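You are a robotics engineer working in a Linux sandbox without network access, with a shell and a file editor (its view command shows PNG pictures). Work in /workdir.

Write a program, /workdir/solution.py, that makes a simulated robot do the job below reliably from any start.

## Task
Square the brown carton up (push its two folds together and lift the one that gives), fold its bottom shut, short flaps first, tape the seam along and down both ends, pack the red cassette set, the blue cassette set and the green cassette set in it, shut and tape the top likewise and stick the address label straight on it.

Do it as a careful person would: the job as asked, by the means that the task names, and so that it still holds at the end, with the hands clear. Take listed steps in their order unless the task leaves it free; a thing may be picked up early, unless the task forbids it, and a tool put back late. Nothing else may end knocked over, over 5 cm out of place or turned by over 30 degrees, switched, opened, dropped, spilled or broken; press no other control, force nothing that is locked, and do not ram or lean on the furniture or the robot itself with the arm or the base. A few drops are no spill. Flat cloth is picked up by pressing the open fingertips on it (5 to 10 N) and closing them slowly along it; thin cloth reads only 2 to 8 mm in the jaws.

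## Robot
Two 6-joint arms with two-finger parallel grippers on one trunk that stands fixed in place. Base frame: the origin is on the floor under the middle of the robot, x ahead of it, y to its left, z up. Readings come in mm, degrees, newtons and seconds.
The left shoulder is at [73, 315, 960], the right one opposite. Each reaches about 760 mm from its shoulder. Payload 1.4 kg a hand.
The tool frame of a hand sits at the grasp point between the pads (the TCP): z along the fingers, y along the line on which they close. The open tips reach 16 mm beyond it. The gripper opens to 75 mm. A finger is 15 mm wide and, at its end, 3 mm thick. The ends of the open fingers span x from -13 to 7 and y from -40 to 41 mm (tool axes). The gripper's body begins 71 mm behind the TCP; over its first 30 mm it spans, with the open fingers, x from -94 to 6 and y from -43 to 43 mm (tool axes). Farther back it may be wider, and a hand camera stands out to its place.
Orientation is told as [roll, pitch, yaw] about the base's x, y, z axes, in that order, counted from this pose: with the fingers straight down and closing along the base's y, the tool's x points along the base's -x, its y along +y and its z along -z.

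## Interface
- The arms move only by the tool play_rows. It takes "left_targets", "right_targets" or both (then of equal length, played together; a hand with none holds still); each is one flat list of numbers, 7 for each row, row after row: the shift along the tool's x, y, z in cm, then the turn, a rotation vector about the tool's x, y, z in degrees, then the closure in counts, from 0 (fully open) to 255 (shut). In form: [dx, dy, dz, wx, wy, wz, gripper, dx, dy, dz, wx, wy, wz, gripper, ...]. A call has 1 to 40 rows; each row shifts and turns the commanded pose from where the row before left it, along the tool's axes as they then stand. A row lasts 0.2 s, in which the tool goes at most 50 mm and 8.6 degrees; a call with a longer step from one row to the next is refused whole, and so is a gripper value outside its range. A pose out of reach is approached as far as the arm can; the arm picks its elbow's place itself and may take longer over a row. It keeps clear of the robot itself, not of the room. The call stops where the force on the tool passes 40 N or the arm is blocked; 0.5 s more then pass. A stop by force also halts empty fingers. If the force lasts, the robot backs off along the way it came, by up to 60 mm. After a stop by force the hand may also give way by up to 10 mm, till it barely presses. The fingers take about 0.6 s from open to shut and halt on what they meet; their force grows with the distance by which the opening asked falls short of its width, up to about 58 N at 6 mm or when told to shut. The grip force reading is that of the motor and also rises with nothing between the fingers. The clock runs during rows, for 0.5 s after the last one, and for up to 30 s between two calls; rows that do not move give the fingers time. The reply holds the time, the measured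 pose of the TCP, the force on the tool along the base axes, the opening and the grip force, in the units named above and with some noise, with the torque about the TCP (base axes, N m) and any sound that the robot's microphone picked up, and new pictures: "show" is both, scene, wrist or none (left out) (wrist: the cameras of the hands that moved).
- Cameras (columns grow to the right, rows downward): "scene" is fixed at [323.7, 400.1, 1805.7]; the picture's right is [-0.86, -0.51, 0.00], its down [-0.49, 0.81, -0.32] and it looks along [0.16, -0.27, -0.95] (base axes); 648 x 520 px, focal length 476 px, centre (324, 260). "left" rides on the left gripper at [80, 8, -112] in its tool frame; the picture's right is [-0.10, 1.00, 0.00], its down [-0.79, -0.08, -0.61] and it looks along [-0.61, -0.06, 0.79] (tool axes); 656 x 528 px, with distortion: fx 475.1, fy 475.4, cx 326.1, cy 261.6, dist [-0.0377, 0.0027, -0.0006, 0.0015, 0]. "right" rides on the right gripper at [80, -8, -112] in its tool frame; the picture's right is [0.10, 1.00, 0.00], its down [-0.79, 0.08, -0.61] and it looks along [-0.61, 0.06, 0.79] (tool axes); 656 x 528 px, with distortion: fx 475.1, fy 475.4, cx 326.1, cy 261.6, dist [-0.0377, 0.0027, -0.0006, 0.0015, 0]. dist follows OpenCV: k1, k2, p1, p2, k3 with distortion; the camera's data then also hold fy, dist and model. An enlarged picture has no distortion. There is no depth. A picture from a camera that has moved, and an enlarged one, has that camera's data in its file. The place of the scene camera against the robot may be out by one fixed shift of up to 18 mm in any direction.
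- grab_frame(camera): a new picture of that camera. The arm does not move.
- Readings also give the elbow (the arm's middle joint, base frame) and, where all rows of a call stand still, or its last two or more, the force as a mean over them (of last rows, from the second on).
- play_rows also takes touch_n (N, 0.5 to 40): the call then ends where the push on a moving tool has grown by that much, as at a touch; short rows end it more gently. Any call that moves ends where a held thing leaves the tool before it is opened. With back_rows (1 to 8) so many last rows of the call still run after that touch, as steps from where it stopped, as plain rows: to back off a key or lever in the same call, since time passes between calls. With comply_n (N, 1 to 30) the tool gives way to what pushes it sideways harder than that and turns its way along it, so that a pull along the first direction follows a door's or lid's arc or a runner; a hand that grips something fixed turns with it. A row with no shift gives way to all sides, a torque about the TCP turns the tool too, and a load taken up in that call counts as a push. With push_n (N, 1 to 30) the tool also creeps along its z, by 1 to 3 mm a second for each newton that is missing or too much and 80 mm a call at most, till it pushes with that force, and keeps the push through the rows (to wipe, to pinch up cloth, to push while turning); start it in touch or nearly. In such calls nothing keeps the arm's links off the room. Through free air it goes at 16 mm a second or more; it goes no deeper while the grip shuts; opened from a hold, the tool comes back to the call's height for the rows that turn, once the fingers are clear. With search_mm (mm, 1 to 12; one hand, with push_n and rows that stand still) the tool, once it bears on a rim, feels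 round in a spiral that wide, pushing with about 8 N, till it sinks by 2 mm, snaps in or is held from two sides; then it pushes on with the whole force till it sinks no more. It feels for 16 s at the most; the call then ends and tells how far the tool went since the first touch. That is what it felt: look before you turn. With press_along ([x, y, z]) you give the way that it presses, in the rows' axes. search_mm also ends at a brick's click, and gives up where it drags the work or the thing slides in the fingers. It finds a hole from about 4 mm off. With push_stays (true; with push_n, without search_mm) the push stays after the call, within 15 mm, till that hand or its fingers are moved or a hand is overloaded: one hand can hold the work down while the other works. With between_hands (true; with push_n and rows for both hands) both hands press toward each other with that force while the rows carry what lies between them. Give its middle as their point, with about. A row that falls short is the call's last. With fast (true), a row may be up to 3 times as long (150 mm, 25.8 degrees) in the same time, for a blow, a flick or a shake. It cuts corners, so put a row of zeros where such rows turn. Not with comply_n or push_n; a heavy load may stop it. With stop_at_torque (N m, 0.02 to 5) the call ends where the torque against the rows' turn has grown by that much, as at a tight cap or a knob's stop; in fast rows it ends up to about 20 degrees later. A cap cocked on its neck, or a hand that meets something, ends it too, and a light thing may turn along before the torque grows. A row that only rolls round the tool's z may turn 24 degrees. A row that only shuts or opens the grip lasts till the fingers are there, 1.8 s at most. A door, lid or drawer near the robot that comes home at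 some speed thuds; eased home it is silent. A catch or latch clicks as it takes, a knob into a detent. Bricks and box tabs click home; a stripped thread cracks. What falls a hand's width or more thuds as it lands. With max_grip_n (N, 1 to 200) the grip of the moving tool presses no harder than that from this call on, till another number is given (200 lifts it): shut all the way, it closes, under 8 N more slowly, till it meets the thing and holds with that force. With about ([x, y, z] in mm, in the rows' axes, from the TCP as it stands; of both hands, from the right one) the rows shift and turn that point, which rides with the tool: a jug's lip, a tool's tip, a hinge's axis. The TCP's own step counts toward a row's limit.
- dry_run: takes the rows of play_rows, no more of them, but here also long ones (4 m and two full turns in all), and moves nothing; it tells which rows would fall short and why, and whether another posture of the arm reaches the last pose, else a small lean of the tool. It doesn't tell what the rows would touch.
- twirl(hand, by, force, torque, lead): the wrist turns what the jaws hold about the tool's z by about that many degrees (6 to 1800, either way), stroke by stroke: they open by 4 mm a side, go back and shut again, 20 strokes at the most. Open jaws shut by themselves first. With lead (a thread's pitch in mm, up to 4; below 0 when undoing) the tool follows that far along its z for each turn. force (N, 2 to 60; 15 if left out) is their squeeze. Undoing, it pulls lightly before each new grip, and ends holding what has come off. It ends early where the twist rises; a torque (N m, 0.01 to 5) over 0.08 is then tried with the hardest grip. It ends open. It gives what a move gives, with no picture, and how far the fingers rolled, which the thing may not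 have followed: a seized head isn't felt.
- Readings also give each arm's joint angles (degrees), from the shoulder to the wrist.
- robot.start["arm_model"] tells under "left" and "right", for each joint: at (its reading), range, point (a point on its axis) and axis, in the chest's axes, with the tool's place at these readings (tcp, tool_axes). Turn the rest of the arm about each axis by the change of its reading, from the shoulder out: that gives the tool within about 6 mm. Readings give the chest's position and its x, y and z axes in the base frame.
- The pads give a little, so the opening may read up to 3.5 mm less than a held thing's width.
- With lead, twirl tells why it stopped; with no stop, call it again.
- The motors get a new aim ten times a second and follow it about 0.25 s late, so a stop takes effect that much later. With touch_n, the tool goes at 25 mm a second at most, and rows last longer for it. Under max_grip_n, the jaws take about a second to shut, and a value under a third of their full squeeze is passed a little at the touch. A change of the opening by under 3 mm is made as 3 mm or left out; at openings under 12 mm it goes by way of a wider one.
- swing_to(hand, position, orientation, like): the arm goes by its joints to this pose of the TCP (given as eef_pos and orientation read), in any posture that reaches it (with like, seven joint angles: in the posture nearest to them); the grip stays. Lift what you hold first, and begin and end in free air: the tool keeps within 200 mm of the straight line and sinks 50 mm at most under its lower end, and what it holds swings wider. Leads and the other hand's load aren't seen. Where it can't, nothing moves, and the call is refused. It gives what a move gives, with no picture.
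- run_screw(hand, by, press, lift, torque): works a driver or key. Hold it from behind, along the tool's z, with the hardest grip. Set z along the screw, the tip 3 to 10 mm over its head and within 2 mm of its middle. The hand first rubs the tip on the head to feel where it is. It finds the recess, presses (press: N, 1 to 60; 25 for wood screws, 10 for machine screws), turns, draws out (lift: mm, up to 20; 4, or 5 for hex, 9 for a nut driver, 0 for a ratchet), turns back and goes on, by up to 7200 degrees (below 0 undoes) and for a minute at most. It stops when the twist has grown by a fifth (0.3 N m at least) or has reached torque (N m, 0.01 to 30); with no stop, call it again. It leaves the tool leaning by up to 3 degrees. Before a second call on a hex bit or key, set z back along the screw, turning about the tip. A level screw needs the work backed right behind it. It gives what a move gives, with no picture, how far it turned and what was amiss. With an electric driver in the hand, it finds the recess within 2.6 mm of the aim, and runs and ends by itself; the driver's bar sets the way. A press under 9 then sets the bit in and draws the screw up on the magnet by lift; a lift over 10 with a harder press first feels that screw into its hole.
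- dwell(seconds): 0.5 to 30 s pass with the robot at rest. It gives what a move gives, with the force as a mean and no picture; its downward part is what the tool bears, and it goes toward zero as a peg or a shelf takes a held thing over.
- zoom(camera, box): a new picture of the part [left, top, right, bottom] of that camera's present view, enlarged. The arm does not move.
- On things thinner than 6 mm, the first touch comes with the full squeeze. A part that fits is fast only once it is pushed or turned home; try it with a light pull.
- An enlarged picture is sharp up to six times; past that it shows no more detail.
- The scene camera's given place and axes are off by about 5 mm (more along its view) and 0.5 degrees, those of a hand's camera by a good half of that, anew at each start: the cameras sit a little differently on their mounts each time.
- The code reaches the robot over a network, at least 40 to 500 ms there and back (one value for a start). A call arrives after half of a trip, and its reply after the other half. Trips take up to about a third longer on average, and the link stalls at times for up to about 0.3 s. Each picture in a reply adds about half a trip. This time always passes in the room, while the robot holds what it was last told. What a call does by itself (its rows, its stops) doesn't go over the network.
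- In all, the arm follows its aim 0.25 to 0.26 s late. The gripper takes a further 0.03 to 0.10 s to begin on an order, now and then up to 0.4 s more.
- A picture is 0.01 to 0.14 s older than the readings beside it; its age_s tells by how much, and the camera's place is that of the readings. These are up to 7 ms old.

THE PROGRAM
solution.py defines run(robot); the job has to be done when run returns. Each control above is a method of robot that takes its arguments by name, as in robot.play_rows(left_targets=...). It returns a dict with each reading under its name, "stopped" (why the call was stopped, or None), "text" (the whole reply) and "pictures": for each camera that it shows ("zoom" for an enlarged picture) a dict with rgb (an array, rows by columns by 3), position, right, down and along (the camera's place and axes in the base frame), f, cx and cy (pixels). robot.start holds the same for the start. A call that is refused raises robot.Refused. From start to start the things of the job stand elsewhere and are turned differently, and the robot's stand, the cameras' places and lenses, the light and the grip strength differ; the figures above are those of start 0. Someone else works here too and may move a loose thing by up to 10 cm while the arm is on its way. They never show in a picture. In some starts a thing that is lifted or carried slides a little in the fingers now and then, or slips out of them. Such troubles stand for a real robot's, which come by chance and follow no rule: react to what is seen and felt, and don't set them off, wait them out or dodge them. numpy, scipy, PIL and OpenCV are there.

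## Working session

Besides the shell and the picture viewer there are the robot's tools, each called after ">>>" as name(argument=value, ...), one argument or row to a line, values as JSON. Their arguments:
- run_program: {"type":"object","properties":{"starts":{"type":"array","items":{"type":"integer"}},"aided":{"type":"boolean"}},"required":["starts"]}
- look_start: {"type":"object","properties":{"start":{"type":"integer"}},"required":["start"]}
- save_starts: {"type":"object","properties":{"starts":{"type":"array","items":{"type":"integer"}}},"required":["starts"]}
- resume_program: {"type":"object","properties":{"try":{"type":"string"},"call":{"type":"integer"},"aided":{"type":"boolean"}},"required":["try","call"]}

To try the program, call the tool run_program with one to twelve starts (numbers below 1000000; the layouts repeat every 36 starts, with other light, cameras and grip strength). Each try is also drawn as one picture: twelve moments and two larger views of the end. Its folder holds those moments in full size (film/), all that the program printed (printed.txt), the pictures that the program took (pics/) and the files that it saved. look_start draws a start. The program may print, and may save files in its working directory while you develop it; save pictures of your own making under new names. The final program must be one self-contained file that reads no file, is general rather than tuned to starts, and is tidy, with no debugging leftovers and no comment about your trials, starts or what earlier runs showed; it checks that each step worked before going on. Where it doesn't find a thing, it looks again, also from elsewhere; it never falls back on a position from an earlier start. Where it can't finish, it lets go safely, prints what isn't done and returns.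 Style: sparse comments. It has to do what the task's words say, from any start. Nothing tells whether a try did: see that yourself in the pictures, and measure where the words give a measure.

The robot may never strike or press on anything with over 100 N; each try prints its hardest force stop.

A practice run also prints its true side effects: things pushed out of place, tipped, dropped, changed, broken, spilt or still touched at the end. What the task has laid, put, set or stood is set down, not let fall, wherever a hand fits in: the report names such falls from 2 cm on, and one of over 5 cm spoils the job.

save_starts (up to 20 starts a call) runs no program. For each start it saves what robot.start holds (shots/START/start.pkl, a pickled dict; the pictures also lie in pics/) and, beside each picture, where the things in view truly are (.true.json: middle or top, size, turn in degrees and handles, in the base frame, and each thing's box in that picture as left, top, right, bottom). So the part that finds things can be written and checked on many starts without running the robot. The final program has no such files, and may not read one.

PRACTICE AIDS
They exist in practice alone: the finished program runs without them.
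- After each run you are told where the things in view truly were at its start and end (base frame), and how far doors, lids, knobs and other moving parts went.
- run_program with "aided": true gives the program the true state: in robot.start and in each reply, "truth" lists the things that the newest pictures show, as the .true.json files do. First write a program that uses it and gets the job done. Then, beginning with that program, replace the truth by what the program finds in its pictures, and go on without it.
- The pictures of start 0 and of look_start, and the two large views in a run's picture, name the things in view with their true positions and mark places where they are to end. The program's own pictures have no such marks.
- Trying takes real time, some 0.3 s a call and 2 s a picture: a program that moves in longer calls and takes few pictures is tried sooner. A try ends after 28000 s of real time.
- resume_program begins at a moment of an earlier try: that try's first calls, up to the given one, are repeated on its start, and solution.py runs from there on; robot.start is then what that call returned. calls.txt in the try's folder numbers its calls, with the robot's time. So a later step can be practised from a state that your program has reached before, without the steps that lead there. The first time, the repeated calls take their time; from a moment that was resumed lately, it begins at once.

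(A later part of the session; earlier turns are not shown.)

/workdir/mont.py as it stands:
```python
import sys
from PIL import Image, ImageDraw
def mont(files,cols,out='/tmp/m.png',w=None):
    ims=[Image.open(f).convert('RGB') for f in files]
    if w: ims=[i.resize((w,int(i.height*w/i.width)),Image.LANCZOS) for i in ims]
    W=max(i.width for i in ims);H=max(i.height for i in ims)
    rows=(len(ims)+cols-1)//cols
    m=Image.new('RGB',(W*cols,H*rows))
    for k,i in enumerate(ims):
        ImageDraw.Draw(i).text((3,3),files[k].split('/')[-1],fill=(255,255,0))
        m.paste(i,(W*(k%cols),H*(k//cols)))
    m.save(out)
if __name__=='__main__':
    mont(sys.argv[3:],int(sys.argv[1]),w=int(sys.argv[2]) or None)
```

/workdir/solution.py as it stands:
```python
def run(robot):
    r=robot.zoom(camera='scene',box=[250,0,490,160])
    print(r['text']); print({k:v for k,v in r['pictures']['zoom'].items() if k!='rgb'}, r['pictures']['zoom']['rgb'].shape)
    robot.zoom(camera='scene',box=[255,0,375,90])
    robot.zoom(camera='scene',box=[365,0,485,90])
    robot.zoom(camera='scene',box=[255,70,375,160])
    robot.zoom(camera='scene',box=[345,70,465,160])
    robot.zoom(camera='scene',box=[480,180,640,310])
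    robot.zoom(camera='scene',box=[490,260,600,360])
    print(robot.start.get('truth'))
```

View /tmp/m.png

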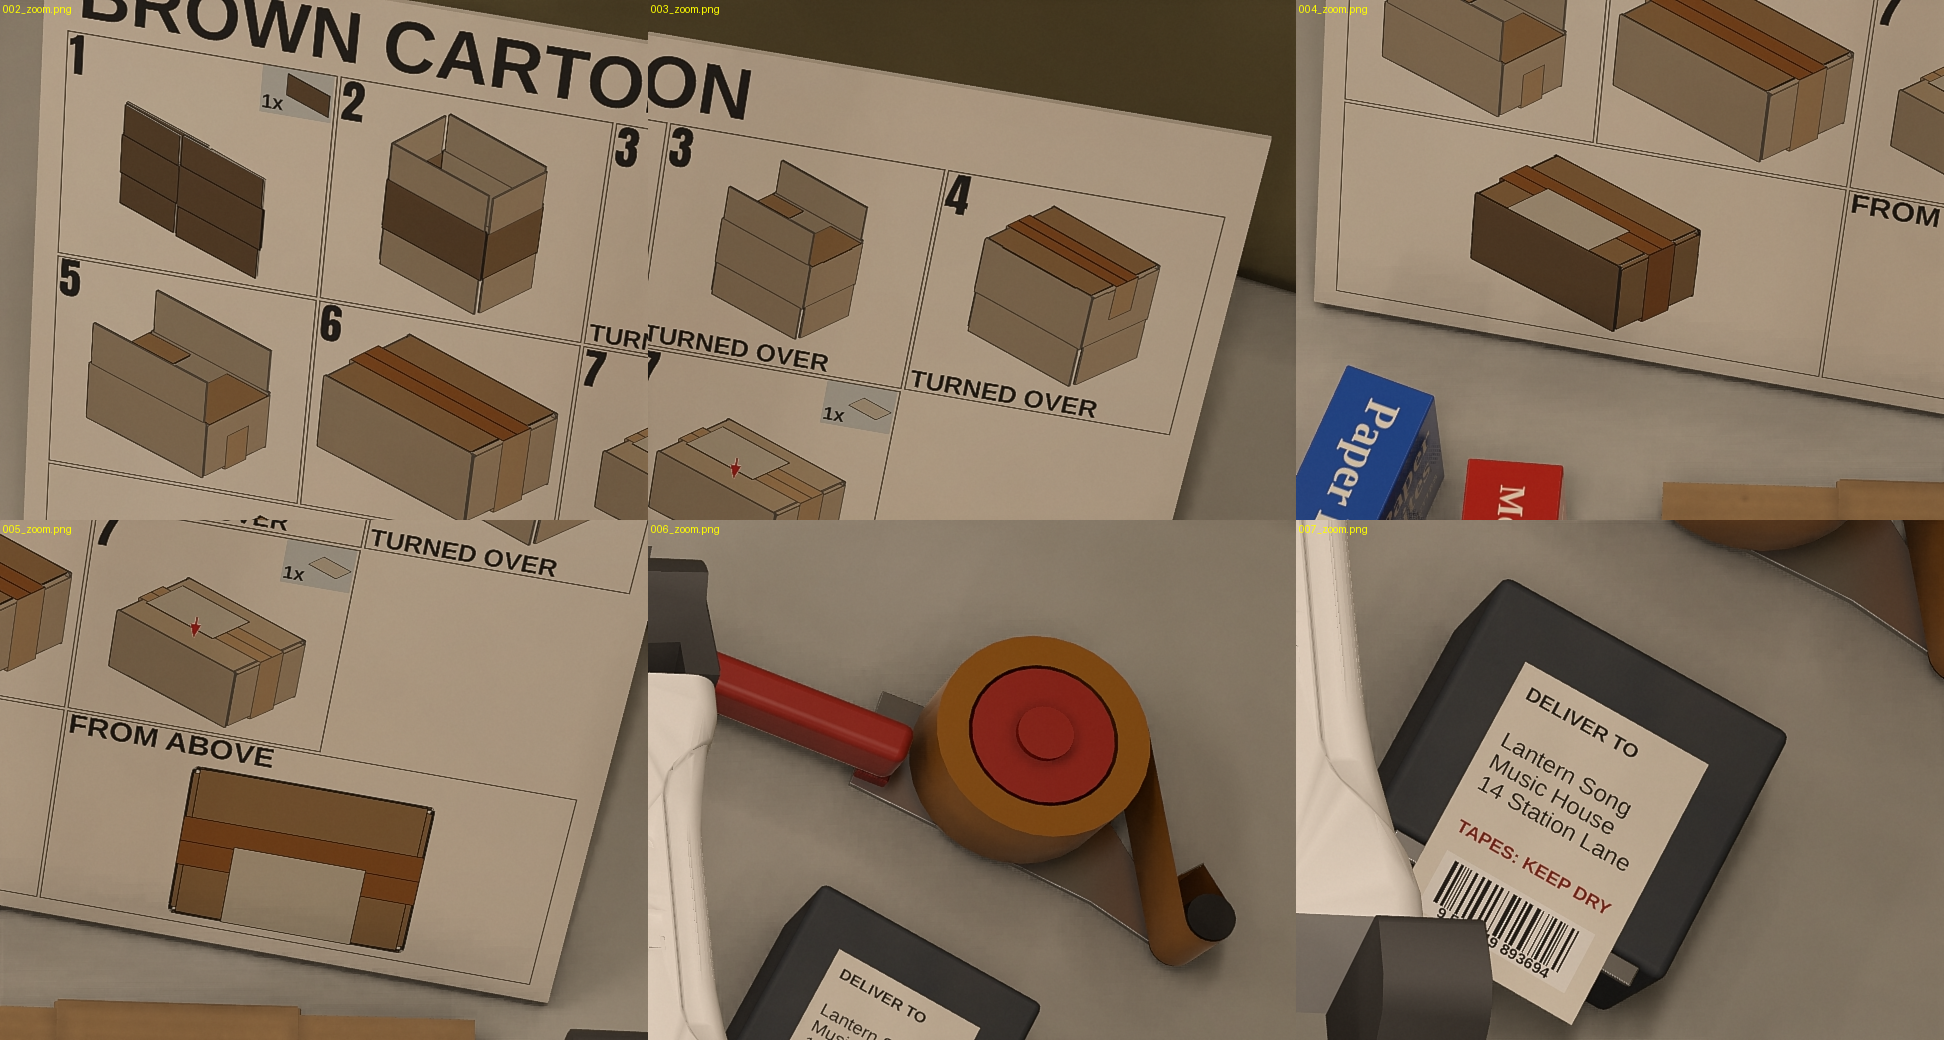

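```bash
cd /workdir; pip list 2>/dev/null | head -40; python3 - <<'E'
import pickle,numpy as np
from scipy.spatial.transform import Rotation as Rot
np.set_printoptions(precision=2,suppress=True)
for s in (0,1,5):
  st=pickle.load(open(f'shots/{s}/start.pkl','rb'))
  print(st['chest position'],st['chest axes'], st['left_eef_pos'],st['left_orientation'], st['right_eef_pos'],st['right_orientation'])
  for side in ('left','right'):
    m=st['arm_model'][side]
    P=np.array(m['point']);A=np.array(m['axis']);at=np.array(m['at'])
    q0=np.array([0,0,0,90,0,90,0.])
    T=np.eye(4)
    out=[]
    for i in range(7):
        out.append((T[:3,:3]@P[i]+T[:3,3],T[:3,:3]@A[i]))
        if i==2: continue
        R=Rot.from_rotvec(A[i]/np.linalg.norm(A[i])*np.radians(q0[i]-at[i])).as_matrix()
        M=np.eye(4);M[:3,:3]=R;M[:3,3]=P[i]-R@P[i]
        T=T@M
    if s==0:
      for o in out: print(o)
    print(side,T[:3,:3]@np.array(m['tcp'])+T[:3,3],(T[:3,:3]@np.array(m['tool_axes']).T).T.ravel())
E
```

```text
[0.0, -0.0, 960.1] [[1.0, 0.0, 0.0], [0.0, 1.0, 0.0], [0.0, 0.0, 1.0]] [201.6, 519.0, 1019.7] [0.4, 0.1, 0.3] [269.4, -43.1, 1006.5] [0.3, 0.1, 0.3]
(array([ 60. , 300. , -40.9]), array([ 0.,  0., -1.]))
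(array([ 80.  , 299.97,  -0.  ]), array([-0.,  1.,  0.]))
(array([ 80.  , 299.97,  -0.  ]), array([0., 0., 0.]))
(array([ 79.96, 299.97, 264.04]), array([-0.,  1.,  0.]))
(array([324.99, 299.94, 323.99]), array([-0.,  1.,  0.]))
(array([399.03, 300.05, 363.46]), array([0., 0., 1.]))
(array([434.29, 300.05, 323.99]), array([-1., -0.,  0.]))
left [565.3  300.01 280.01] [-0. -0. -1.  0.  1. -0.  1.  0. -0.]
(array([  60. , -300. ,  -40.9]), array([0., 0., 1.]))
(array([  79.94, -299.97,    0.  ]), array([0., 1., 0.]))
(array([  79.94, -299.97,    0.  ]), array([0., 0., 0.]))
(array([  80.06, -299.96,  264.03]), array([ 0.,  1., -0.]))
(array([ 324.99, -299.97,  324.01]), array([ 0.,  1., -0.]))
(array([ 399.02, -300.04,  363.51]), array([-0.,  0., -1.]))
(array([ 434.29, -300.  ,  324.07]), array([ 1.,  0., -0.]))
right [ 565.33 -300.01  280.01] [-0.  0. -1. -0.  1.  0.  1.  0. -0.]
[0.1, -0.2, 960.0] [[1.0, 0.0, 0.0], [0.0, 1.0, 0.0], [0.0, 0.0, 1.0]] [301.5, 387.6, 967.5] [0.3, 0.4, 0.4] [313.1, -239.9, 1017.8] [0.3, 0.1, 0.2]
left [565.28 299.94 279.99] [ 0.  0. -1.  0.  1. -0.  1. -0.  0.]
right [ 565.29 -300.02  279.97] [-0. -0. -1.  0.  1. -0.  1. -0. -0.]
[0.1, 0.0, 960.1] [[1.0, 0.0, 0.0], [0.0, 1.0, 0.0], [0.0, 0.0, 1.0]] [213.4, 511.1, 970.8] [0.5, 0.2, 0.2] [272.2, -21.2, 972.0] [0.4, 0.1, 0.2]
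left [565.3  299.93 279.95] [ 0. -0. -1.  0.  1. -0.  1. -0. -0.]
right [ 565.28 -300.03  280.01] [ 0.  0. -1.  0.  1.  0.  1. -0.  0.]
```

```bash
mkdir -p /workdir/src; cd /workdir; cat > src/kin.py <<'E'
import numpy as np
import cv2
from scipy.spatial.transform import Rotation as Rot

X, Y, Z = np.eye(3)
DOWN = np.diag([-1.0, 1.0, -1.0])
SIDES = ('left', 'right')
SIGN = {'left': -1.0, 'right': 1.0}
LIMITS = np.array([[-148, 173], [-88, 118], [2, 175], [-88, 88], [2, 178], [-118, 118]], float)
AHEAD = np.array([[0, 0, 1.0], [0, 1, 0], [-1, 0, 0]])
FORE, FORE_ANGLE = np.hypot(245, 60), np.arctan2(60, 245)


def vec(*v):
    return np.array(v, float)


def unit(v):
    return np.asarray(v, float) / np.linalg.norm(v)


def rot(axis, deg):
    return Rot.from_rotvec(unit(axis) * np.radians(deg)).as_matrix()


def rotvec(R):
    return np.degrees(Rot.from_matrix(R).as_rotvec())


def from_rotvec(w):
    return Rot.from_rotvec(np.radians(w)).as_matrix()


def wrap(deg, period=360.0):
    return (deg + period / 2) % period - period / 2


def from_rpy(rpy):
    return Rot.from_euler('xyz', rpy, degrees=True).as_matrix() @ DOWN


def to_rpy(R):
    return Rot.from_matrix(R @ DOWN).as_euler('xyz', degrees=True)


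def frame(z, y):
    """Tool axes with the fingers along z, closing as nearly as can be along y."""
    z = unit(z)
    y = unit(y - z * (z @ y))
    return np.column_stack([np.cross(y, z), y, z])


def forward(side, q):
    """TCP, tool axes and the points shoulder, elbow, wrist pitch, wrist centre."""
    s = SIGN[side]
    R = rot(Z, s * q[0])
    shoulder = vec(60, -300 * s, 960) + R @ vec(20, 0, 0)
    R = R @ rot(Y, q[1])
    elbow = shoulder + R @ vec(0, 0, 264)
    R = R @ rot(Y, q[2] - 90)
    pitch = elbow + R @ vec(245, 0, 60)
    R = R @ rot(Y, q[3])
    centre = pitch + R @ vec(74, 0, 0)
    R = R @ rot(Z, -s * (q[4] - 90)) @ rot(X, s * q[5])
    return centre + R @ vec(166.3, 0, -44), R @ AHEAD, (shoulder, elbow, pitch, centre)


def inverse(side, p, R):
    """Joint angles for a pose and how many degrees are left to the nearest limit."""
    s = SIGN[side]
    centre = p - R @ vec(44, 0, 166.3) - vec(60, -300 * s, 960)
    azimuth = np.degrees(np.arctan2(centre[1], centre[0]))
    M = rot(Z, -azimuth) @ R @ AHEAD.T
    total = np.arctan2(-M[2, 0], M[0, 0])
    if total < -2.0:
        total += 2 * np.pi
    yaw = np.degrees(np.arcsin(np.clip(M[1, 0], -1, 1)))
    N = rot(Z, -yaw) @ rot(Y, -np.degrees(total)) @ M
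    roll = np.degrees(np.arctan2(N[2, 1], N[1, 1]))
    r = np.hypot(centre[0], centre[1]) - 20 - 74 * np.cos(total)
    h = centre[2] + 74 * np.sin(total)
    d = np.hypot(r, h)
    bend = np.arccos(np.clip((d * d - 264 ** 2 - FORE ** 2) / (2 * 264 * FORE), -1, 1))
    lean = np.arctan2(r, h) - np.arctan2(FORE * np.sin(bend), 264 + FORE * np.cos(bend))
    elbow = bend + FORE_ANGLE
    q = vec(s * azimuth, np.degrees(lean), np.degrees(elbow),
            np.degrees(total - lean - elbow) + 90, 90 - s * yaw, s * roll)
    room = min((q - LIMITS[:, 0]).min(), (LIMITS[:, 1] - q).min(), (264 + FORE - d) / 2)
    return q, room
E
python3 - <<'E'
import pickle,sys
sys.path.insert(0,'src')
from kin import *
np.set_printoptions(precision=2,suppress=True)
for s in (0,1,6):
  st=pickle.load(open(f'shots/{s}/start.pkl','rb'))
  for side in SIDES:
    q=np.delete(st[side+'_joint angles'],2)
    p,R,_=forward(side,q)
    print(p,st[side+'_eef_pos'],to_rpy(R),st[side+'_orientation'],q,inverse(side,p,R))
for side in SIDES:
  q=vec(20,30,70,10,60,-80); print(inverse(side,*forward(side,q)[:2]))
E
cat > src/x_basic.py <<'E'
np.set_printoptions(precision=1,suppress=True,linewidth=200)
class Bot:
    def __init__(s,robot):
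        s.r=robot; s.last=robot.start
        s.cmd={k:s.pose(k) for k in SIDES}; s.g={k:0 for k in SIDES}
    def pose(s,k): return np.array(s.last[k+'_eef_pos']),from_rpy(s.last[k+'_orientation'])
    def rep(s,k,tag=''):
        p,R=s.pose(k); cp,cR=s.cmd[k]
        print(tag,k,'t',s.last['time'],'p',p,'err',p-cp,'rerr',rotvec(R@cR.T),'F',s.last[k+'_wrist_force'],'T',s.last[k+'_wrist_torque'],'op',s.last[k+'_opening'],s.last['stopped'])
    def go(s,k,p,R,v=30,w=6,g=None,hold=0,**kw):
        cp,cR=s.cmd[k]; p=np.array(p,float)
        if g is not None: s.g[k]=g
        rv=rotvec(cR.T@R)
        n=int(max(1,np.ceil(np.linalg.norm(p-cp)/v),np.ceil(np.linalg.norm(rv)/w)))
        rows=[]
        for i in range(n):
            Ri=cR@from_rotvec(rv*i/n)
            rows+=list(Ri.T@(p-cp)/n/10)+list(rv/n)+[s.g[k]]
        rows+=([0]*6+[s.g[k]])*hold
        s.last=s.r.play_rows(**{k+'_targets':[float(x) for x in rows]},**kw)
        s.cmd[k]=(p,R); s.rep(k)
def look(side,target,dirn,dist):
    best=None
    for roll in range(-180,180,10):
        Rc=frame(unit(dirn),Y)@rot(Z,roll)
        R=Rc@rot(Y,37.6)
        p=np.array(target)-unit(dirn)*dist-R@vec(80,0,-112)-R@vec(0,0,0)
        q,room=inverse(side,p,R)
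        sc=min(room,15)-abs(q[5])*.05
        if best is None or sc>best[0]: best=(sc,p,R,q)
    return best[1:]
E
cat > src/x1.py <<'E'
def run(robot):
    b=Bot(robot)
    p,R=b.pose('right')
    b.go('right',p,R,hold=2); print(b.last['text'])
    b.go('right',p,R,hold=2)
    b.go('right',p+vec(100,-100,-50),R)
    b.go('right',p+vec(100,-100,-50),R)
    b.go('right',p+vec(100,-100,-50),R)
    b.go('right',p+vec(100,-100,-45),R)
    b.go('right',p+vec(100,-100,-40),R)
    b.go('right',p+vec(100,-100,-35),R)
    b.go('right',p+vec(105,-100,-35),R)
    b.go('right',p+vec(110,-100,-35),R)
    b.go('right',p+vec(115,-100,-35),R)
    b.go('right',p+vec(115,-105,-35),R)
    b.go('right',p+vec(115,-110,-35),R)
    b.go('right',p+vec(115,-115,-35),R)
    # side view of the gripper
    b.go('right',vec(450,-300,950),rot(X,60)@rot(Y,-60)@DOWN,show='scene')
    R=frame(X,Z); b.go('right',vec(480,-250,960),R,show='scene')
    robot.zoom(camera='scene',box=[330,160,530,330])
    for tgt,d,dist in [((576,-470,770),(0,0,-1),330),((560,-550,770),(0,0,-1),240),((560,-550,770),(0.6,-.2,-1),240),((394,-421,800),(-0.3,0,-1),260)]:
        p,R,q=look('right',tgt,d,dist); print(p,to_rpy(R),q)
        b.last=robot.swing_to(hand='right',position=list(p),orientation=list(to_rpy(R))); b.cmd['right']=(p,R); b.rep('right','swing')
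        robot.grab_frame(camera='right')
E
cat > mk.sh <<'E'
#!/bin/bash
cd /workdir; for f in "$@"; do cat src/$f.py; echo; echo; done > solution.py; python3 -m py_compile solution.py
E
chmod +x mk.sh; ./mk.sh kin x_basic x1
```

```text
[ 201.83  519.14 1019.53] [201.6, 519.0, 1019.7] [0.41 0.17 0.3 ] [0.4, 0.1, 0.3] [-49.5   3.7  91.8  84.3  90.4 -49.2] (array([-49.5,   3.7,  91.8,  84.3,  90.4, -49.2]), np.float64(3.6999999999999744))
[ 269.17  -43.16 1006.43] [269.4, -43.1, 1006.5] [0.28 0.14 0.3 ] [0.3, 0.1, 0.3] [45.3 20.2 74.7 85.  89.7 45. ] (array([45.3, 20.2, 74.7, 85. , 89.7, 45. ]), np.float64(2.9999999999999574))
[301.78 387.73 967.75] [301.5, 387.6, 967.5] [0.33 0.31 0.4 ] [0.3, 0.4, 0.4] [-16.9   6.1 101.   73.1  90.4 -16.5] (array([-16.9,   6.1, 101. ,  73.1,  90.4, -16.5]), np.float64(14.90000000000002))
[ 313.12 -239.9  1017.85] [313.1, -239.9, 1017.8] [0.29 0.06 0.2 ] [0.3, 0.1, 0.2] [11.3  7.3 88.2 84.5 89.7 11.1] (array([11.3,  7.3, 88.2, 84.5, 89.7, 11.1]), np.float64(3.499999999999986))
[312.82 306.65 970.99] [312.8, 306.6, 971.0] [ 0.3   0.21 -0.1 ] [0.3, 0.2, -0.1] [ -1.1   5.6 100.8  73.8  90.3  -1.2] (array([ -1.1,   5.6, 100.8,  73.8,  90.3,  -1.2]), np.float64(14.199999999999974))
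[272.35  21.21 971.42] [272.0, 21.2, 971.4] [0.34 0.11 0.2 ] [0.3, 0.1, 0.2] [51.3 31.9 65.6 82.3 89.7 51.1] (array([51.3, 31.9, 65.6, 82.3, 89.7, 51.1]), np.float64(5.699999999999989))
(array([ 20.,  30.,  70.,  10.,  60., -80.]), np.float64(30.450162440020563))
(array([ 20.,  30.,  70.,  10.,  60., -80.]), np.float64(30.450162440020563))
```

>>> run_program(
  starts=[4],
)

```text
start 4: the program ran to its end; ended at 34 s after 25 calls; force stops 0; side effects: none; picture: runs/004_start4/film.png
truly, at the start (base frame, mm): brown carton middle [406.0, -96.0, 742.0], turned 17.0 degrees; cassette set middle [507.0, 121.0, 776.0], turned -166.0 degrees; brown carton inside top [418.0, -136.0, 813.0], turned 17.0 degrees; cassette set middle [522.0, 195.0, 776.0], turned 177.0 degrees; cassette set middle [324.0, 311.0, 776.0], turned 40.0 degrees; address label middle [369.0, -415.0, 815.0], turned -102.0 degrees; brown carton left bottom flap middle [401.0, -181.0, 748.0], turned to 0.0 degrees (shut 90.0, open 0.0); brown carton left wall middle [377.0, -104.0, 748.0], turned to 2.0 degrees (shut 90.0, open 0.0); brown carton front bottom flap middle [430.0, -176.0, 742.0], turned to 0.0 degrees (shut 90.0, open 0.0); brown carton left top flap middle [354.0, -28.0, 748.0], turned to 0.0 degrees (shut 90.0, open 0.0); brown carton front top flap middle [381.0, -15.0, 742.0], turned to 0.0 degrees (shut 90.0, open 0.0); label feeder middle [394.0, -421.0, 777.0], turned -102.0 degrees; brown carton back bottom flap middle [564.0, -135.0, 751.0], turned to 0.0 degrees (shut 90.0, open 0.0); brown carton back wall middle [540.0, -55.0, 751.0], turned to 178.0 degrees (shut 90.0, open 0.0); brown carton back top flap middle [515.0, 26.0, 751.0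], turned to 0.0 degrees (shut 90.0, open 0.0); red tape gun middle [576.0, -428.0, 769.0], turned -94.0 degrees
truly, at the end (base frame, mm): brown carton middle [406.0, -96.0, 742.0], turned 17.0 degrees; cassette set middle [507.0, 121.0, 776.0], turned -166.0 degrees; brown carton inside top [418.0, -136.0, 813.0], turned 17.0 degrees; cassette set middle [522.0, 195.0, 776.0], turned 177.0 degrees; cassette set middle [324.0, 311.0, 776.0], turned 40.0 degrees; address label middle [369.0, -415.0, 815.0], turned -102.0 degrees; label feeder middle [394.0, -421.0, 777.0], turned -102.0 degrees; red tape gun middle [576.0, -428.0, 769.0], turned -94.0 degrees; brown carton left bottom flap middle [401.0, -181.0, 748.0], turned to 0.0 degrees (shut 90.0, open 0.0); brown carton front bottom flap middle [430.0, -176.0, 742.0], turned to 0.0 degrees (shut 90.0, open 0.0); brown carton back bottom flap middle [564.0, -135.0, 751.0], turned to 0.0 degrees (shut 90.0, open 0.0); brown carton left wall middle [377.0, -104.0, 748.0], turned to 2.0 degrees (shut 90.0, open 0.0); brown carton back wall middle [540.0, -55.0, 751.0], turned to 178.0 degrees (shut 90.0, open 0.0); brown carton left top flap middle [354.0, -28.0, 748.0], turned to 0.0 degrees (shut 90.0, open 0.0); brown carton front top flap middle [381.0, -15.0, 742.0], turned to 0.0 degrees (shut 90.0, open 0.0)
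truly, parts that move: brown carton left bottom flap turns from 90 (shut) to 0 (open) degrees: 0 at the start, 0 to 0 on the way, 0 at the end; brown carton left wall turns from 90 (shut) to 0 (open) degrees: 2 at the start, 2 to 2 on the way, 2 at the end; brown carton front bottom flap turns from 90 (shut) to 0 (open) degrees: 0 at the start, 0 to 0 on the way, 0 at the end; brown carton left top flap turns from 90 (shut) to 0 (open) degrees: 0 at the start, 0 to 0 on the way, 0 at the end; brown carton front top flap turns from 90 (shut) to 0 (open) degrees: 0 at the start, 0 to 0 on the way, 0 at the end; brown carton back bottom flap turns from 90 (shut) to 0 (open) degrees: 0 at the start, 0 to 0 on the way, 0 at the end; brown carton back wall turns from 90 (shut) to 0 (open) degrees: 178 at the start, 178 to 178 on the way, 178 at the end; brown carton back top flap turns from 90 (shut) to 0 (open) degrees: 0 at the start, 0 to 0 on the way, 0 at the end
 -0.5  0.3] rerr [-0.4 -0.2 -0.3] F [-1.5, 0.9, 0.2] T [-0.04, -0.02, 0.02] op 75.0 None
 right t 8.1 p [ 438.9 -301.8  926.8] err [-0.2  0.  -0.1] rerr [-0.4 -0.2 -0.2] F [-1.4, 0.2, -0.5] T [-0.01, -0.02, -0.02] op 75.0 None
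 right t 9.2 p [ 439.4 -302.4  932.1] err [ 0.3 -0.6  0.2] rerr [-0.4 -0.2 -0.3] F [-1.4, 0.5, -0.7] T [-0.05, 0.01, -0.03] op 75.0 None
 right t 10.3 p [ 439.4 -302.6  937.2] err [ 0.3 -0.8  0.3] rerr [-0.4 -0.2 -0.3] F [-2.3, -0.3, 0.5] T [-0.02, -0.04, -0.01] op 75.0 None
 right t 11.5 p [ 444.3 -302.7  937.8] err [ 0.2 -0.9  0.9] rerr [-0.4 -0.2 -0.2] F [-1.8, 0.3, -0.6] T [-0.02, -0.01, -0.02] op 75.0 None
 right t 12.6 p [ 449.8 -303.   937.6] err [ 0.7 -1.2  0.7] rerr [-0.4 -0.3 -0.2] F [-2.5, -0.6, -0.4] T [-0.04, -0.01, 0.01] op 75.0 None
 right t 13.9 p [ 454.3 -302.6  938.6] err [ 0.2 -0.8  1.7] rerr [-0.4 -0.2 -0.2] F [-2.1, 0.0, -0.5] T [-0.03, -0.02, -0.02] op 75.0 None
 right t 14.9 p [ 454.6 -307.3  937.8] err [ 0.5 -0.5  0.9] rerr [-0.4 -0.2 -0.2] F [-1.1, 0.1, 0.8] T [-0.01, 0.03, 0.01] op 75.0 None
 right t 16.1 p [ 454.3 -312.3  937.2] err [ 0.2 -0.5  0.3] rerr [-0.4 -0.1 -0.2] F [-2.8, 0.5, -0.5] T [-0.06, 0.0, 0.0] op 75.0 None
 right t 17.2 p [ 454.9 -317.3  937.5] err [ 0.8 -0.5  0.6] rerr [-0.4 -0.2 -0.2] F [-1.8, -0.5, -1.1] T [-0.05, -0.02, -0.02] op 75.0 None
 right t 21.0 p [ 450.3 -301.   950.3] err [ 0.3 -1.   0.3] rerr [-0.1  0.1 -0.3] F [0.9, 0.6, 1.4] T [-0.05, 0.02, 0.0] op 75.0 None
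 right t 23.6 p [ 480.2 -249.9  959.4] err [ 0.2  0.1 -0.6] rerr [-0.4  1.   0.3] F [-0.2, -0.3, 1.1] T [-0.02, 0.01, 0.03] op 75.0 None
[ 576.9 -474.9  962.5] [  0.   37.6 100. ] [  -4.7   52.4   47.1   69.5  126.2 -108.3]
swing right t 26.9 p [ 576.8 -474.5  962.3] err [-0.1  0.4 -0.2] rerr [ 0.2 -0.6 -0.4] F [-0.7, 0.4, -1.0] T [0.0, -0.07, -0.03] op 75.0 None
[ 560.  -555.   872.5] [ 0.  37.6 90. ] [ -13.3   61.2   50.9   57.8  126.4 -106.7]
swing right t 28.6 p [ 560.9 -554.3  874.8] err [0.9 0.7 2.3] rerr [0.1 0.  0.2] F [-0.7, 0.9, 0.1] T [-0.02, 0.04, -0.01] op 75.0 None
[ 509.2 -527.9  856.3] [ 37.1  28.3 -81.9] [-43.3  59.7  59.5  54.   45.   51.1]
swing right t 31.3 p [ 508.7 -528.9  856.7] err [-0.5 -1.   0.4] rerr [-0.8 -0.3  0.3] F [-1.6, 3.1, -0.5] T [-0.05, -0.02, 0.01] op 75.0 None
[ 432.2 -417.2  916.4] [ -14.2   26.  -137.5] [-34.8  31.5  88.4  69.6  62.1  97. ]
swing right t 33.4 p [ 432.3 -417.1  915.7] err [ 0.1  0.1 -0.7] rerr [ 0.1 -0.2  0.2] F [2.4, -1.3, -0.3] T [-0.02, 0.0, 0.01] op 75.0 None
```

```bash
cd /workdir; head -32 runs/004_start4/printed.txt | cut -c1-170; ls runs/004_start4/pics/*.png | tail -7; python3 mont.py 3 0 $(ls runs/004_start4/pics/*.png | tail -6)
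```

```text
 right t 1.4 p [ 339.  -201.7  971.9] err [-0.1  0.1  0. ] rerr [ 0.  -0.   0.1] F [0.1, 0.0, -1.1] T [0.0, 0.01, 0.05] op 75.0 None
time: 1.4
left_eef_pos: [268.1, 455.8, 1008.6]
left_orientation: [0.5, 0.0, 0.3]
left_wrist_force: [-0.2, -0.5, -0.1]
left_mean force: [0.09, 0.52, 0.07]
left_wrist_torque: [-0.01, -0.01, 0.0]
left_opening: 75.0
left_grasp_force: 0.0
left_joint angles: [-31.5, 5.3, 0.0, 92.5, 81.9, 90.5, -31.2]
left_elbow: [98.0, 323.2, 1223.0]
right_eef_pos: [339.0, -201.7, 971.9]
right_orientation: [0.3, -0.1, 0.4]
right_wrist_force: [0.1, 0.0, -1.1]
right_mean force: [-0.02, 0.08, 0.18]
right_wrist_torque: [0.0, 0.01, 0.05]
right_opening: 75.0
right_grasp_force: 0.1
right_joint angles: [16.8, 14.2, 0.0, 90.4, 75.2, 89.7, 16.5]
right_elbow: [141.0, -274.9, 1216.2]
right joints allow a turn about the tool's z of: [100.0, -140.0]
chest position: [0.2, -0.3, 960.0]
chest axes: [[1.0, 0.0, 0.0], [0.0, 1.0, 0.0], [0.0, 0.0, 1.0]]
 right t 2.9 p [ 339.  -201.7  971.9] err [-0.1  0.1  0. ] rerr [ 0.  -0.   0.1] F [-0.5, -0.4, 0.1] T [0.0, 0.02, 0.01] op 75.0 None
 right t 4.8 p [ 438.5 -302.3  922.2] err [-0.6 -0.5  0.3] rerr [-0.4 -0.1 -0.2] F [-2.2, 0.3, -0.8] T [-0.01, 0.0, -0.03] op 75.0 None
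 right t 5.8 p [ 439.  -302.3  922.2] err [-0.1 -0.5  0.3] rerr [-0.4 -0.2 -0.3] F [-1.7, 0.7, -0.7] T [-0.02, 0.01, -0.03] op 75.0 None
 right t 6.9 p [ 439.2 -302.3  922.2] err [ 0.1 -0.5  0.3] rerr [-0.4 -0.2 -0.3] F [-1.5, 0.9, 0.2] T [-0.04, -0.02, 0.02] op 75.0 None
 right t 8.1 p [ 438.9 -301.8  926.8] err [-0.2  0.  -0.1] rerr [-0.4 -0.2 -0.2] F [-1.4, 0.2, -0.5] T [-0.01, -0.02, -0.02] op 75.0 None
 right t 9.2 p [ 439.4 -302.4  932.1] err [ 0.3 -0.6  0.2] rerr [-0.4 -0.2 -0.3] F [-1.4, 0.5, -0.7] T [-0.05, 0.01, -0.03] op 75.0 None
 right t 10.3 p [ 439.4 -302.6  937.2] err [ 0.3 -0.8  0.3] rerr [-0.4 -0.2 -0.3] F [-2.3, -0.3, 0.5] T [-0.02, -0.04, -0.01] op 75.0 None
 right t 11.5 p [ 444.3 -302.7  937.8] err [ 0.2 -0.9  0.9] rerr [-0.4 -0.2 -0.2] F [-1.8, 0.3, -0.6] T [-0.02, -0.01, -0.02] op 75.0 None
 right t 12.6 p [ 449.8 -303.   937.6] err [ 0.7 -1.2  0.7] rerr [-0.4 -0.3 -0.2] F [-2.5, -0.6, -0.4] T [-0.04, -0.01, 0.01] op 75.0 None
runs/004_start4/pics/018_scene.png
runs/004_start4/pics/019_scene.png
runs/004_start4/pics/020_zoom.png
runs/004_start4/pics/022_right.png
runs/004_start4/pics/025_right.png
runs/004_start4/pics/027_right.png
runs/004_start4/pics/029_right.png
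```

View /tmp/m.png

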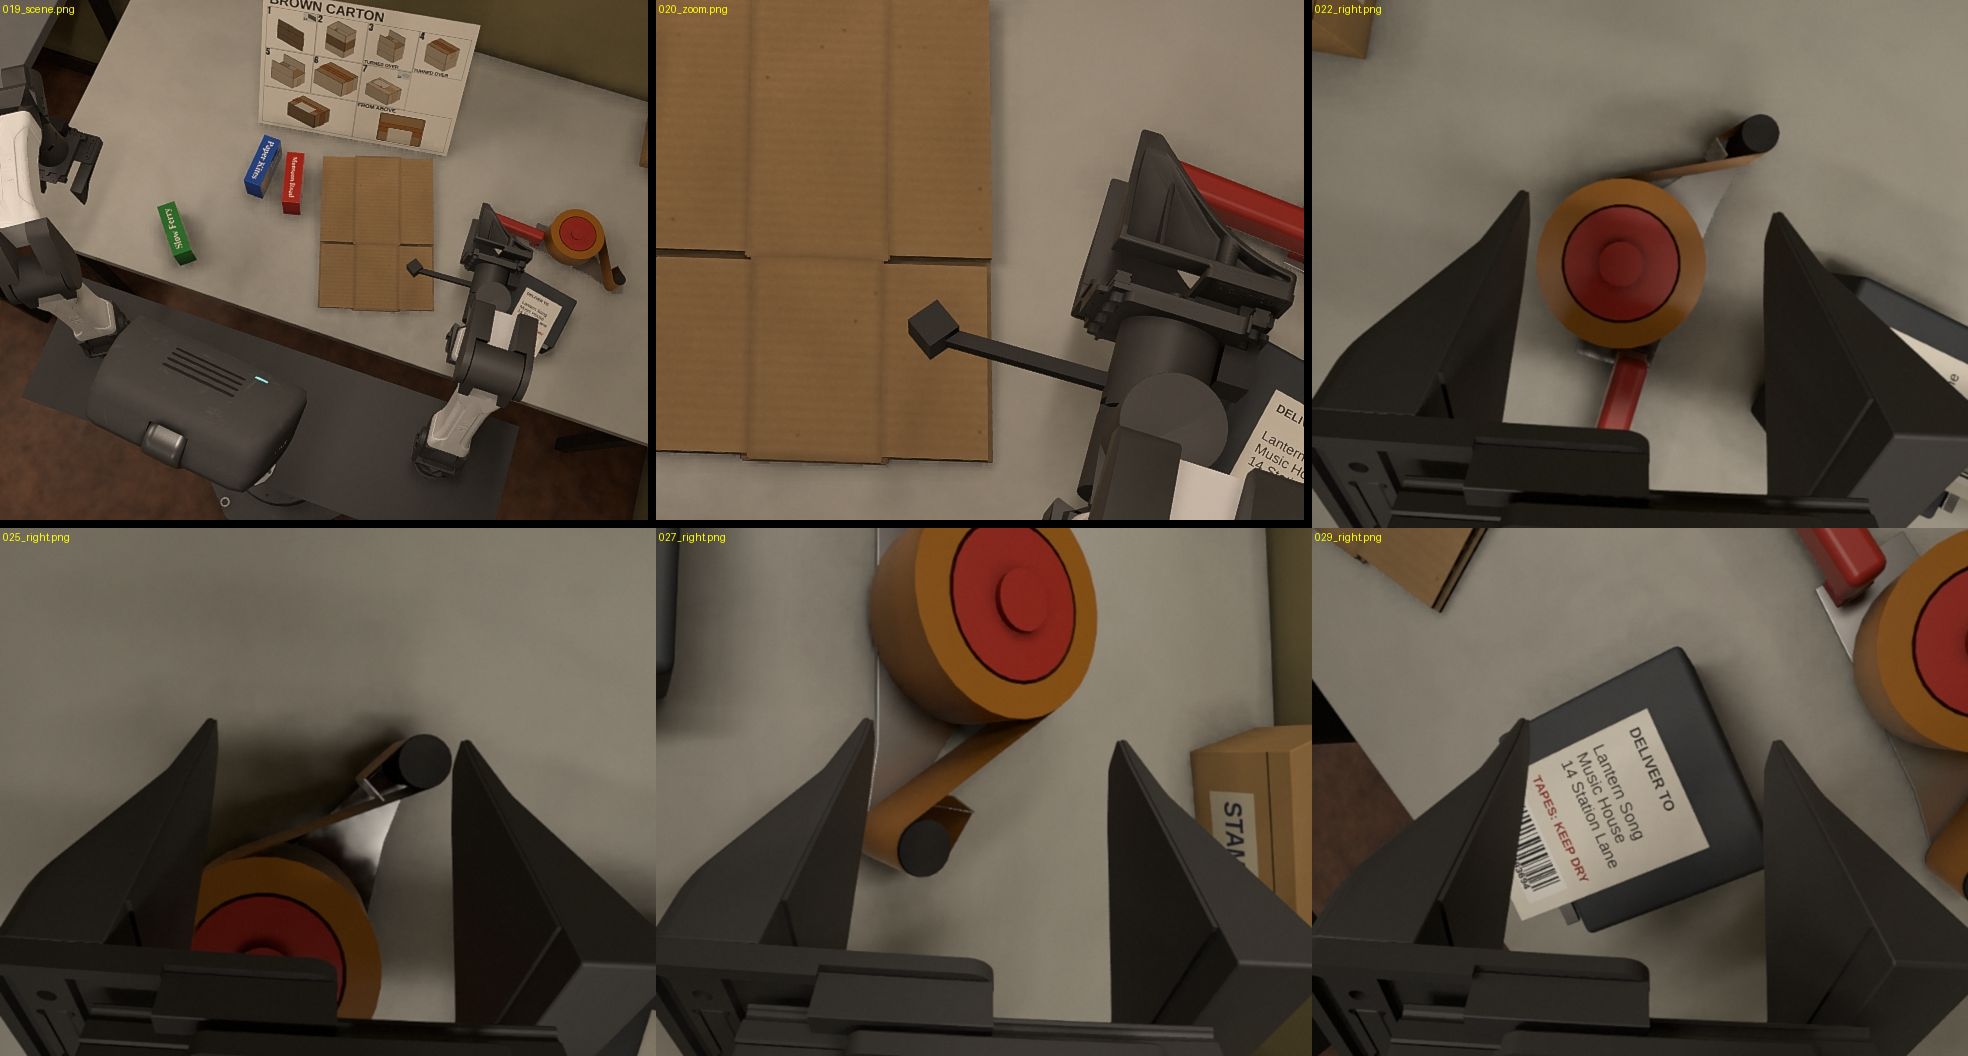

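```bash
cd /workdir; cat > src/x1.py <<'E'
def proj(pic,P):
    d=np.array(P)-pic['position']; z=d@pic['along']
    return vec(pic['cx']+pic['f']*(d@pic['right'])/z,pic['cy']+pic['f']*(d@pic['down'])/z),z
def run(robot):
    b=Bot(robot)
    for tgt,d,dist,size in [((576,-428,770),(0,0,-1),370,330),((545,-550,770),(0,0,-1),280,130),((545,-550,770),(-0.45,-.1,-1),260,130),((545,-550,770),(0.0,0.7,-1),260,130),((545,-550,770),(1,0.3,-.9),260,130),((565,-340,770),(1,0.1,-.8),260,200),((340,-410,800),(0.3,-1,-.4),260,170),((340,-410,800),(1,-.2,-.5),230,170),((440,-210,745),(0,1,-.8),260,140)]:
        p,R,q=look('right',tgt,d,dist); 
        R2=R@rot(Y,0)
        print(p,to_rpy(R),q)
        try:
            b.go('right',b.cmd['right'][0]*[1,1,0]+[0,0,980],b.cmd['right'][1])
            b.last=robot.swing_to(hand='right',position=list(p),orientation=list(to_rpy(R))); b.cmd['right']=(p,R)
        except robot.Refused as e:
            print(e); continue
        pic=robot.grab_frame(camera='right')['pictures']['right']
        (u,v),z=proj(pic,tgt); h=min(size/2*475/z,250)
        robot.zoom(camera='right',box=[int(max(u-h,0)),int(max(v-h*.8,0)),int(min(u+h,655)),int(min(v+h*.8,527))])
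def look(side,target,dirn,dist):
    best=None
    for roll in range(-180,180,10):
        Rc=frame(unit(dirn),Y)@rot(Z,roll)
        R=Rc@rot(Y,37.6+14)
        p=np.array(target)-unit(dirn)*dist-R@vec(80,0,-112)-R@vec(0,0,0)
        q,room=inverse(side,p,R)
        sc=min(room,15)-abs(q[5])*.05-max(0,830-p[2])-max(0,830-(p+R@vec(-94,0,-80))[2])
        if best is None or sc>best[0]: best=(sc,p,R,q)
    return best[1:]
E
./mk.sh kin x_basic x1
```

```text
(no output)
```

>>> resume_program(
  try="004_start4",
  call=1,
)

```text
start 4: the program ran to its end; ended at 37 s after 32 calls; force stops 2, the hardest at 82 N; side effects: post label is still touched; picture: runs/005_start4/film.png
truly, at the start (base frame, mm): brown carton middle [406.0, -96.0, 742.0], turned 17.0 degrees; cassette set middle [507.0, 121.0, 776.0], turned -166.0 degrees; brown carton inside top [418.0, -136.0, 813.0], turned 17.0 degrees; cassette set middle [522.0, 195.0, 776.0], turned 177.0 degrees; cassette set middle [324.0, 311.0, 776.0], turned 40.0 degrees; address label middle [369.0, -415.0, 815.0], turned -102.0 degrees; brown carton left bottom flap middle [401.0, -181.0, 748.0], turned to 0.0 degrees (shut 90.0, open 0.0); brown carton left wall middle [377.0, -104.0, 748.0], turned to 2.0 degrees (shut 90.0, open 0.0); brown carton front bottom flap middle [430.0, -176.0, 742.0], turned to 0.0 degrees (shut 90.0, open 0.0); brown carton left top flap middle [354.0, -28.0, 748.0], turned to 0.0 degrees (shut 90.0, open 0.0); brown carton front top flap middle [381.0, -15.0, 742.0], turned to 0.0 degrees (shut 90.0, open 0.0); label feeder middle [394.0, -421.0, 777.0], turned -102.0 degrees; brown carton back bottom flap middle [564.0, -135.0, 751.0], turned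 to 0.0 degrees (shut 90.0, open 0.0); brown carton back wall middle [540.0, -55.0, 751.0], turned to 178.0 degrees (shut 90.0, open 0.0); brown carton back top flap middle [515.0, 26.0, 751.0], turned to 0.0 degrees (shut 90.0, open 0.0); red tape gun middle [576.0, -428.0, 769.0], turned -94.0 degrees
truly, at the end (base frame, mm): brown carton middle [406.0, -96.0, 742.0], turned 17.0 degrees; cassette set middle [507.0, 121.0, 776.0], turned -166.0 degrees; brown carton inside top [418.0, -136.0, 813.0], turned 17.0 degrees; cassette set middle [522.0, 195.0, 776.0], turned 177.0 degrees; cassette set middle [324.0, 311.0, 776.0], turned 40.0 degrees; address label middle [369.0, -415.0, 815.0], turned -102.0 degrees; label feeder middle [394.0, -421.0, 777.0], turned -102.0 degrees; brown carton left bottom flap middle [401.0, -181.0, 748.0], turned to 0.0 degrees (shut 90.0, open 0.0); brown carton front bottom flap middle [430.0, -176.0, 742.0], turned to 0.0 degrees (shut 90.0, open 0.0); red tape gun middle [576.0, -428.0, 769.0], turned -94.0 degrees; brown carton left wall middle [377.0, -104.0, 748.0], turned to 2.0 degrees (shut 90.0, open 0.0); brown carton back bottom flap middle [564.0, -135.0, 751.0], turned to 0.0 degrees (shut 90.0, open 0.0); brown carton left top flap middle [354.0, -28.0, 748.0], turned to 0.0 degrees (shut 90.0, open 0.0); brown carton right bottom flap middle [592.0, -122.0, 744.0], turned to -0.0 degrees (shut 90.0, open 0.0); brown carton front top flap middle [381.0, -15.0, 742.0], turned to 0.0 degrees (shut 90.0, open 0.0); brown carton back wall middle [540.0, -55.0, 751.0], turned to 178.0 degrees (shut 90.0, open 0.0)
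truly, parts that move: brown carton left bottom flap turns from 90 (shut) to 0 (open) degrees: 0 at the start, 0 to 0 on the way, 0 at the end; brown carton left wall turns from 90 (shut) to 0 (open) degrees: 2 at the start, 2 to 2 on the way, 2 at the end; brown carton front bottom flap turns from 90 (shut) to 0 (open) degrees: 0 at the start, 0 to 0 on the way, 0 at the end; brown carton left top flap turns from 90 (shut) to 0 (open) degrees: 0 at the start, 0 to 0 on the way, 0 at the end; brown carton front top flap turns from 90 (shut) to 0 (open) degrees: 0 at the start, 0 to 0 on the way, 0 at the end; brown carton back bottom flap turns from 90 (shut) to 0 (open) degrees: 0 at the start, 0 to 0 on the way, 0 at the end; brown carton back wall turns from 90 (shut) to 0 (open) degrees: 178 at the start, 178 to 178 on the way, 178 at the end; brown carton back top flap turns from 90 (shut) to 0 (open) degrees: 0 at the start, 0 to 0 on the way, 0 at the end
[ 582.6 -465.5 1007.7] [ -0.   51.6 100. ] [  -1.2   51.5   46.7   68.   140.2 -107.7]
 right t 2.5 p [ 339.1 -202.4  978.7] err [ 0.1 -0.7 -1.3] rerr [-0.   0.  -0.1] F [-0.2, -0.8, -0.3] T [0.0, 0.01, 0.01] op 75.0 None
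[ 574.2 -525.5  917.7] [   0.    51.6 -140. ] [-39.7  58.8  53.6  54.9  39.5 106.3]
 right t 6.6 p [ 582.4 -464.8  978.6] err [-0.2  0.7 -1.4] rerr [ 0.5 -0.  -0.2] F [1.9, 0.4, 0.0] T [0.02, 0.02, -0.01] op 75.0 None
[ 626.6 -519.4  870.9] [  -8.7   27.7 -154.5] [-31.7  78.3  13.8  80.   62.1 122.7]
 right t 11.6 p [ 574.  -526.7  980.9] err [-0.2 -1.2  0.9] rerr [-0.6 -0.1 -0.2] F [-1.0, 1.3, -0.1] T [-0.04, 0.01, -0.05] op 75.0 None
it found no way there; nothing moved
[ 545.  -654.4  852.8] [ 0.  16.6 90. ] [ -28.6   77.8   13.8   80.3  104.5 -119.7]
 right t 13.2 p [ 574.2 -526.7  980.7] err [ 0.  -1.2  0.7] rerr [-0.6 -0.1 -0.2] F [-1.5, 0.7, -0.2] T [-0.03, -0.06, 0.01] op 75.0 None
it found no way there; nothing moved
[ 440.7 -606.3  831. ] [-28.7   8.4  39.9] [-28.2  38.3  96.7  20.2 107.3 -74.1]
 right t 14.7 p [ 574.2 -526.7  980.7] err [ 0.  -1.2  0.7] rerr [-0.6 -0.1 -0.2] F [-1.2, 0.6, -1.0] T [-0.05, 0.01, -0.02] op 75.0 None
[ 448.5 -320.9  831.9] [ 40.   11.5 -25. ] [-19.9  48.   82.9  56.3  49.2   6.6]
 right t 20.0 p [ 439.7 -605.5  977.3] err [-1.   0.8 -2.7] rerr [ 0.3 -0.3 -0.2] F [0.6, -0.2, -0.8] T [0.03, -0.01, 0.03] op 75.0 None
[ 275.3 -295.7  822.9] [-45.9  -5.3 -44.7] [ 11.5  39.  105.9  74.2 116.9  68.2]
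 right t 24.7 p [ 405.3 -358.1  967.1] err [-43.2 -37.2 -12.9] rerr [-24.9 -16.4  20.4] F [-0.1, 0.0, -1.1] T [0.0, -0.03, 0.0] op 75.0 None
[ 256.9 -355.9  834.2] [ 62.3  11.6 -49.1] [-57.7  29.  137.   40.3  30.6 -16.9]
 right t 29.1 p [ 274.9 -295.9  894.1] err [ -0.4  -0.2 -85.9] rerr [0.4 0.1 0.1] F [-0.4, 1.0, -0.9] T [0.05, -0.02, -0.01] op 75.0 None
[ 427.  -332.1  796.9] [15.5  1.9 77.7] [  0.9  47.5  82.5  65.5  88.3 -76.8]
 right t 34.1 p [ 256.9 -355.9  978.7] err [ 0.  -0.  -1.3] rerr [ 0.4  0.3 -0.1] F [-0.1, 0.3, -1.4] T [0.02, -0.02, 0.01] op 75.0 None
```

```bash
cd /workdir; ls runs/005_start4/pics/*.png; python3 mont.py 3 0 $(ls runs/005_start4/pics/*zoom.png | head -6)
```

```text
runs/005_start4/pics/004_right.png
runs/005_start4/pics/005_zoom.png
runs/005_start4/pics/009_right.png
runs/005_start4/pics/010_zoom.png
runs/005_start4/pics/019_right.png
runs/005_start4/pics/020_zoom.png
runs/005_start4/pics/023_right.png
runs/005_start4/pics/025_zoom.png
runs/005_start4/pics/028_right.png
runs/005_start4/pics/029_zoom.png
runs/005_start4/pics/033_right.png
runs/005_start4/pics/034_zoom.png
runs/005_start4/pics/038_right.png
runs/005_start4/pics/039_zoom.png
```

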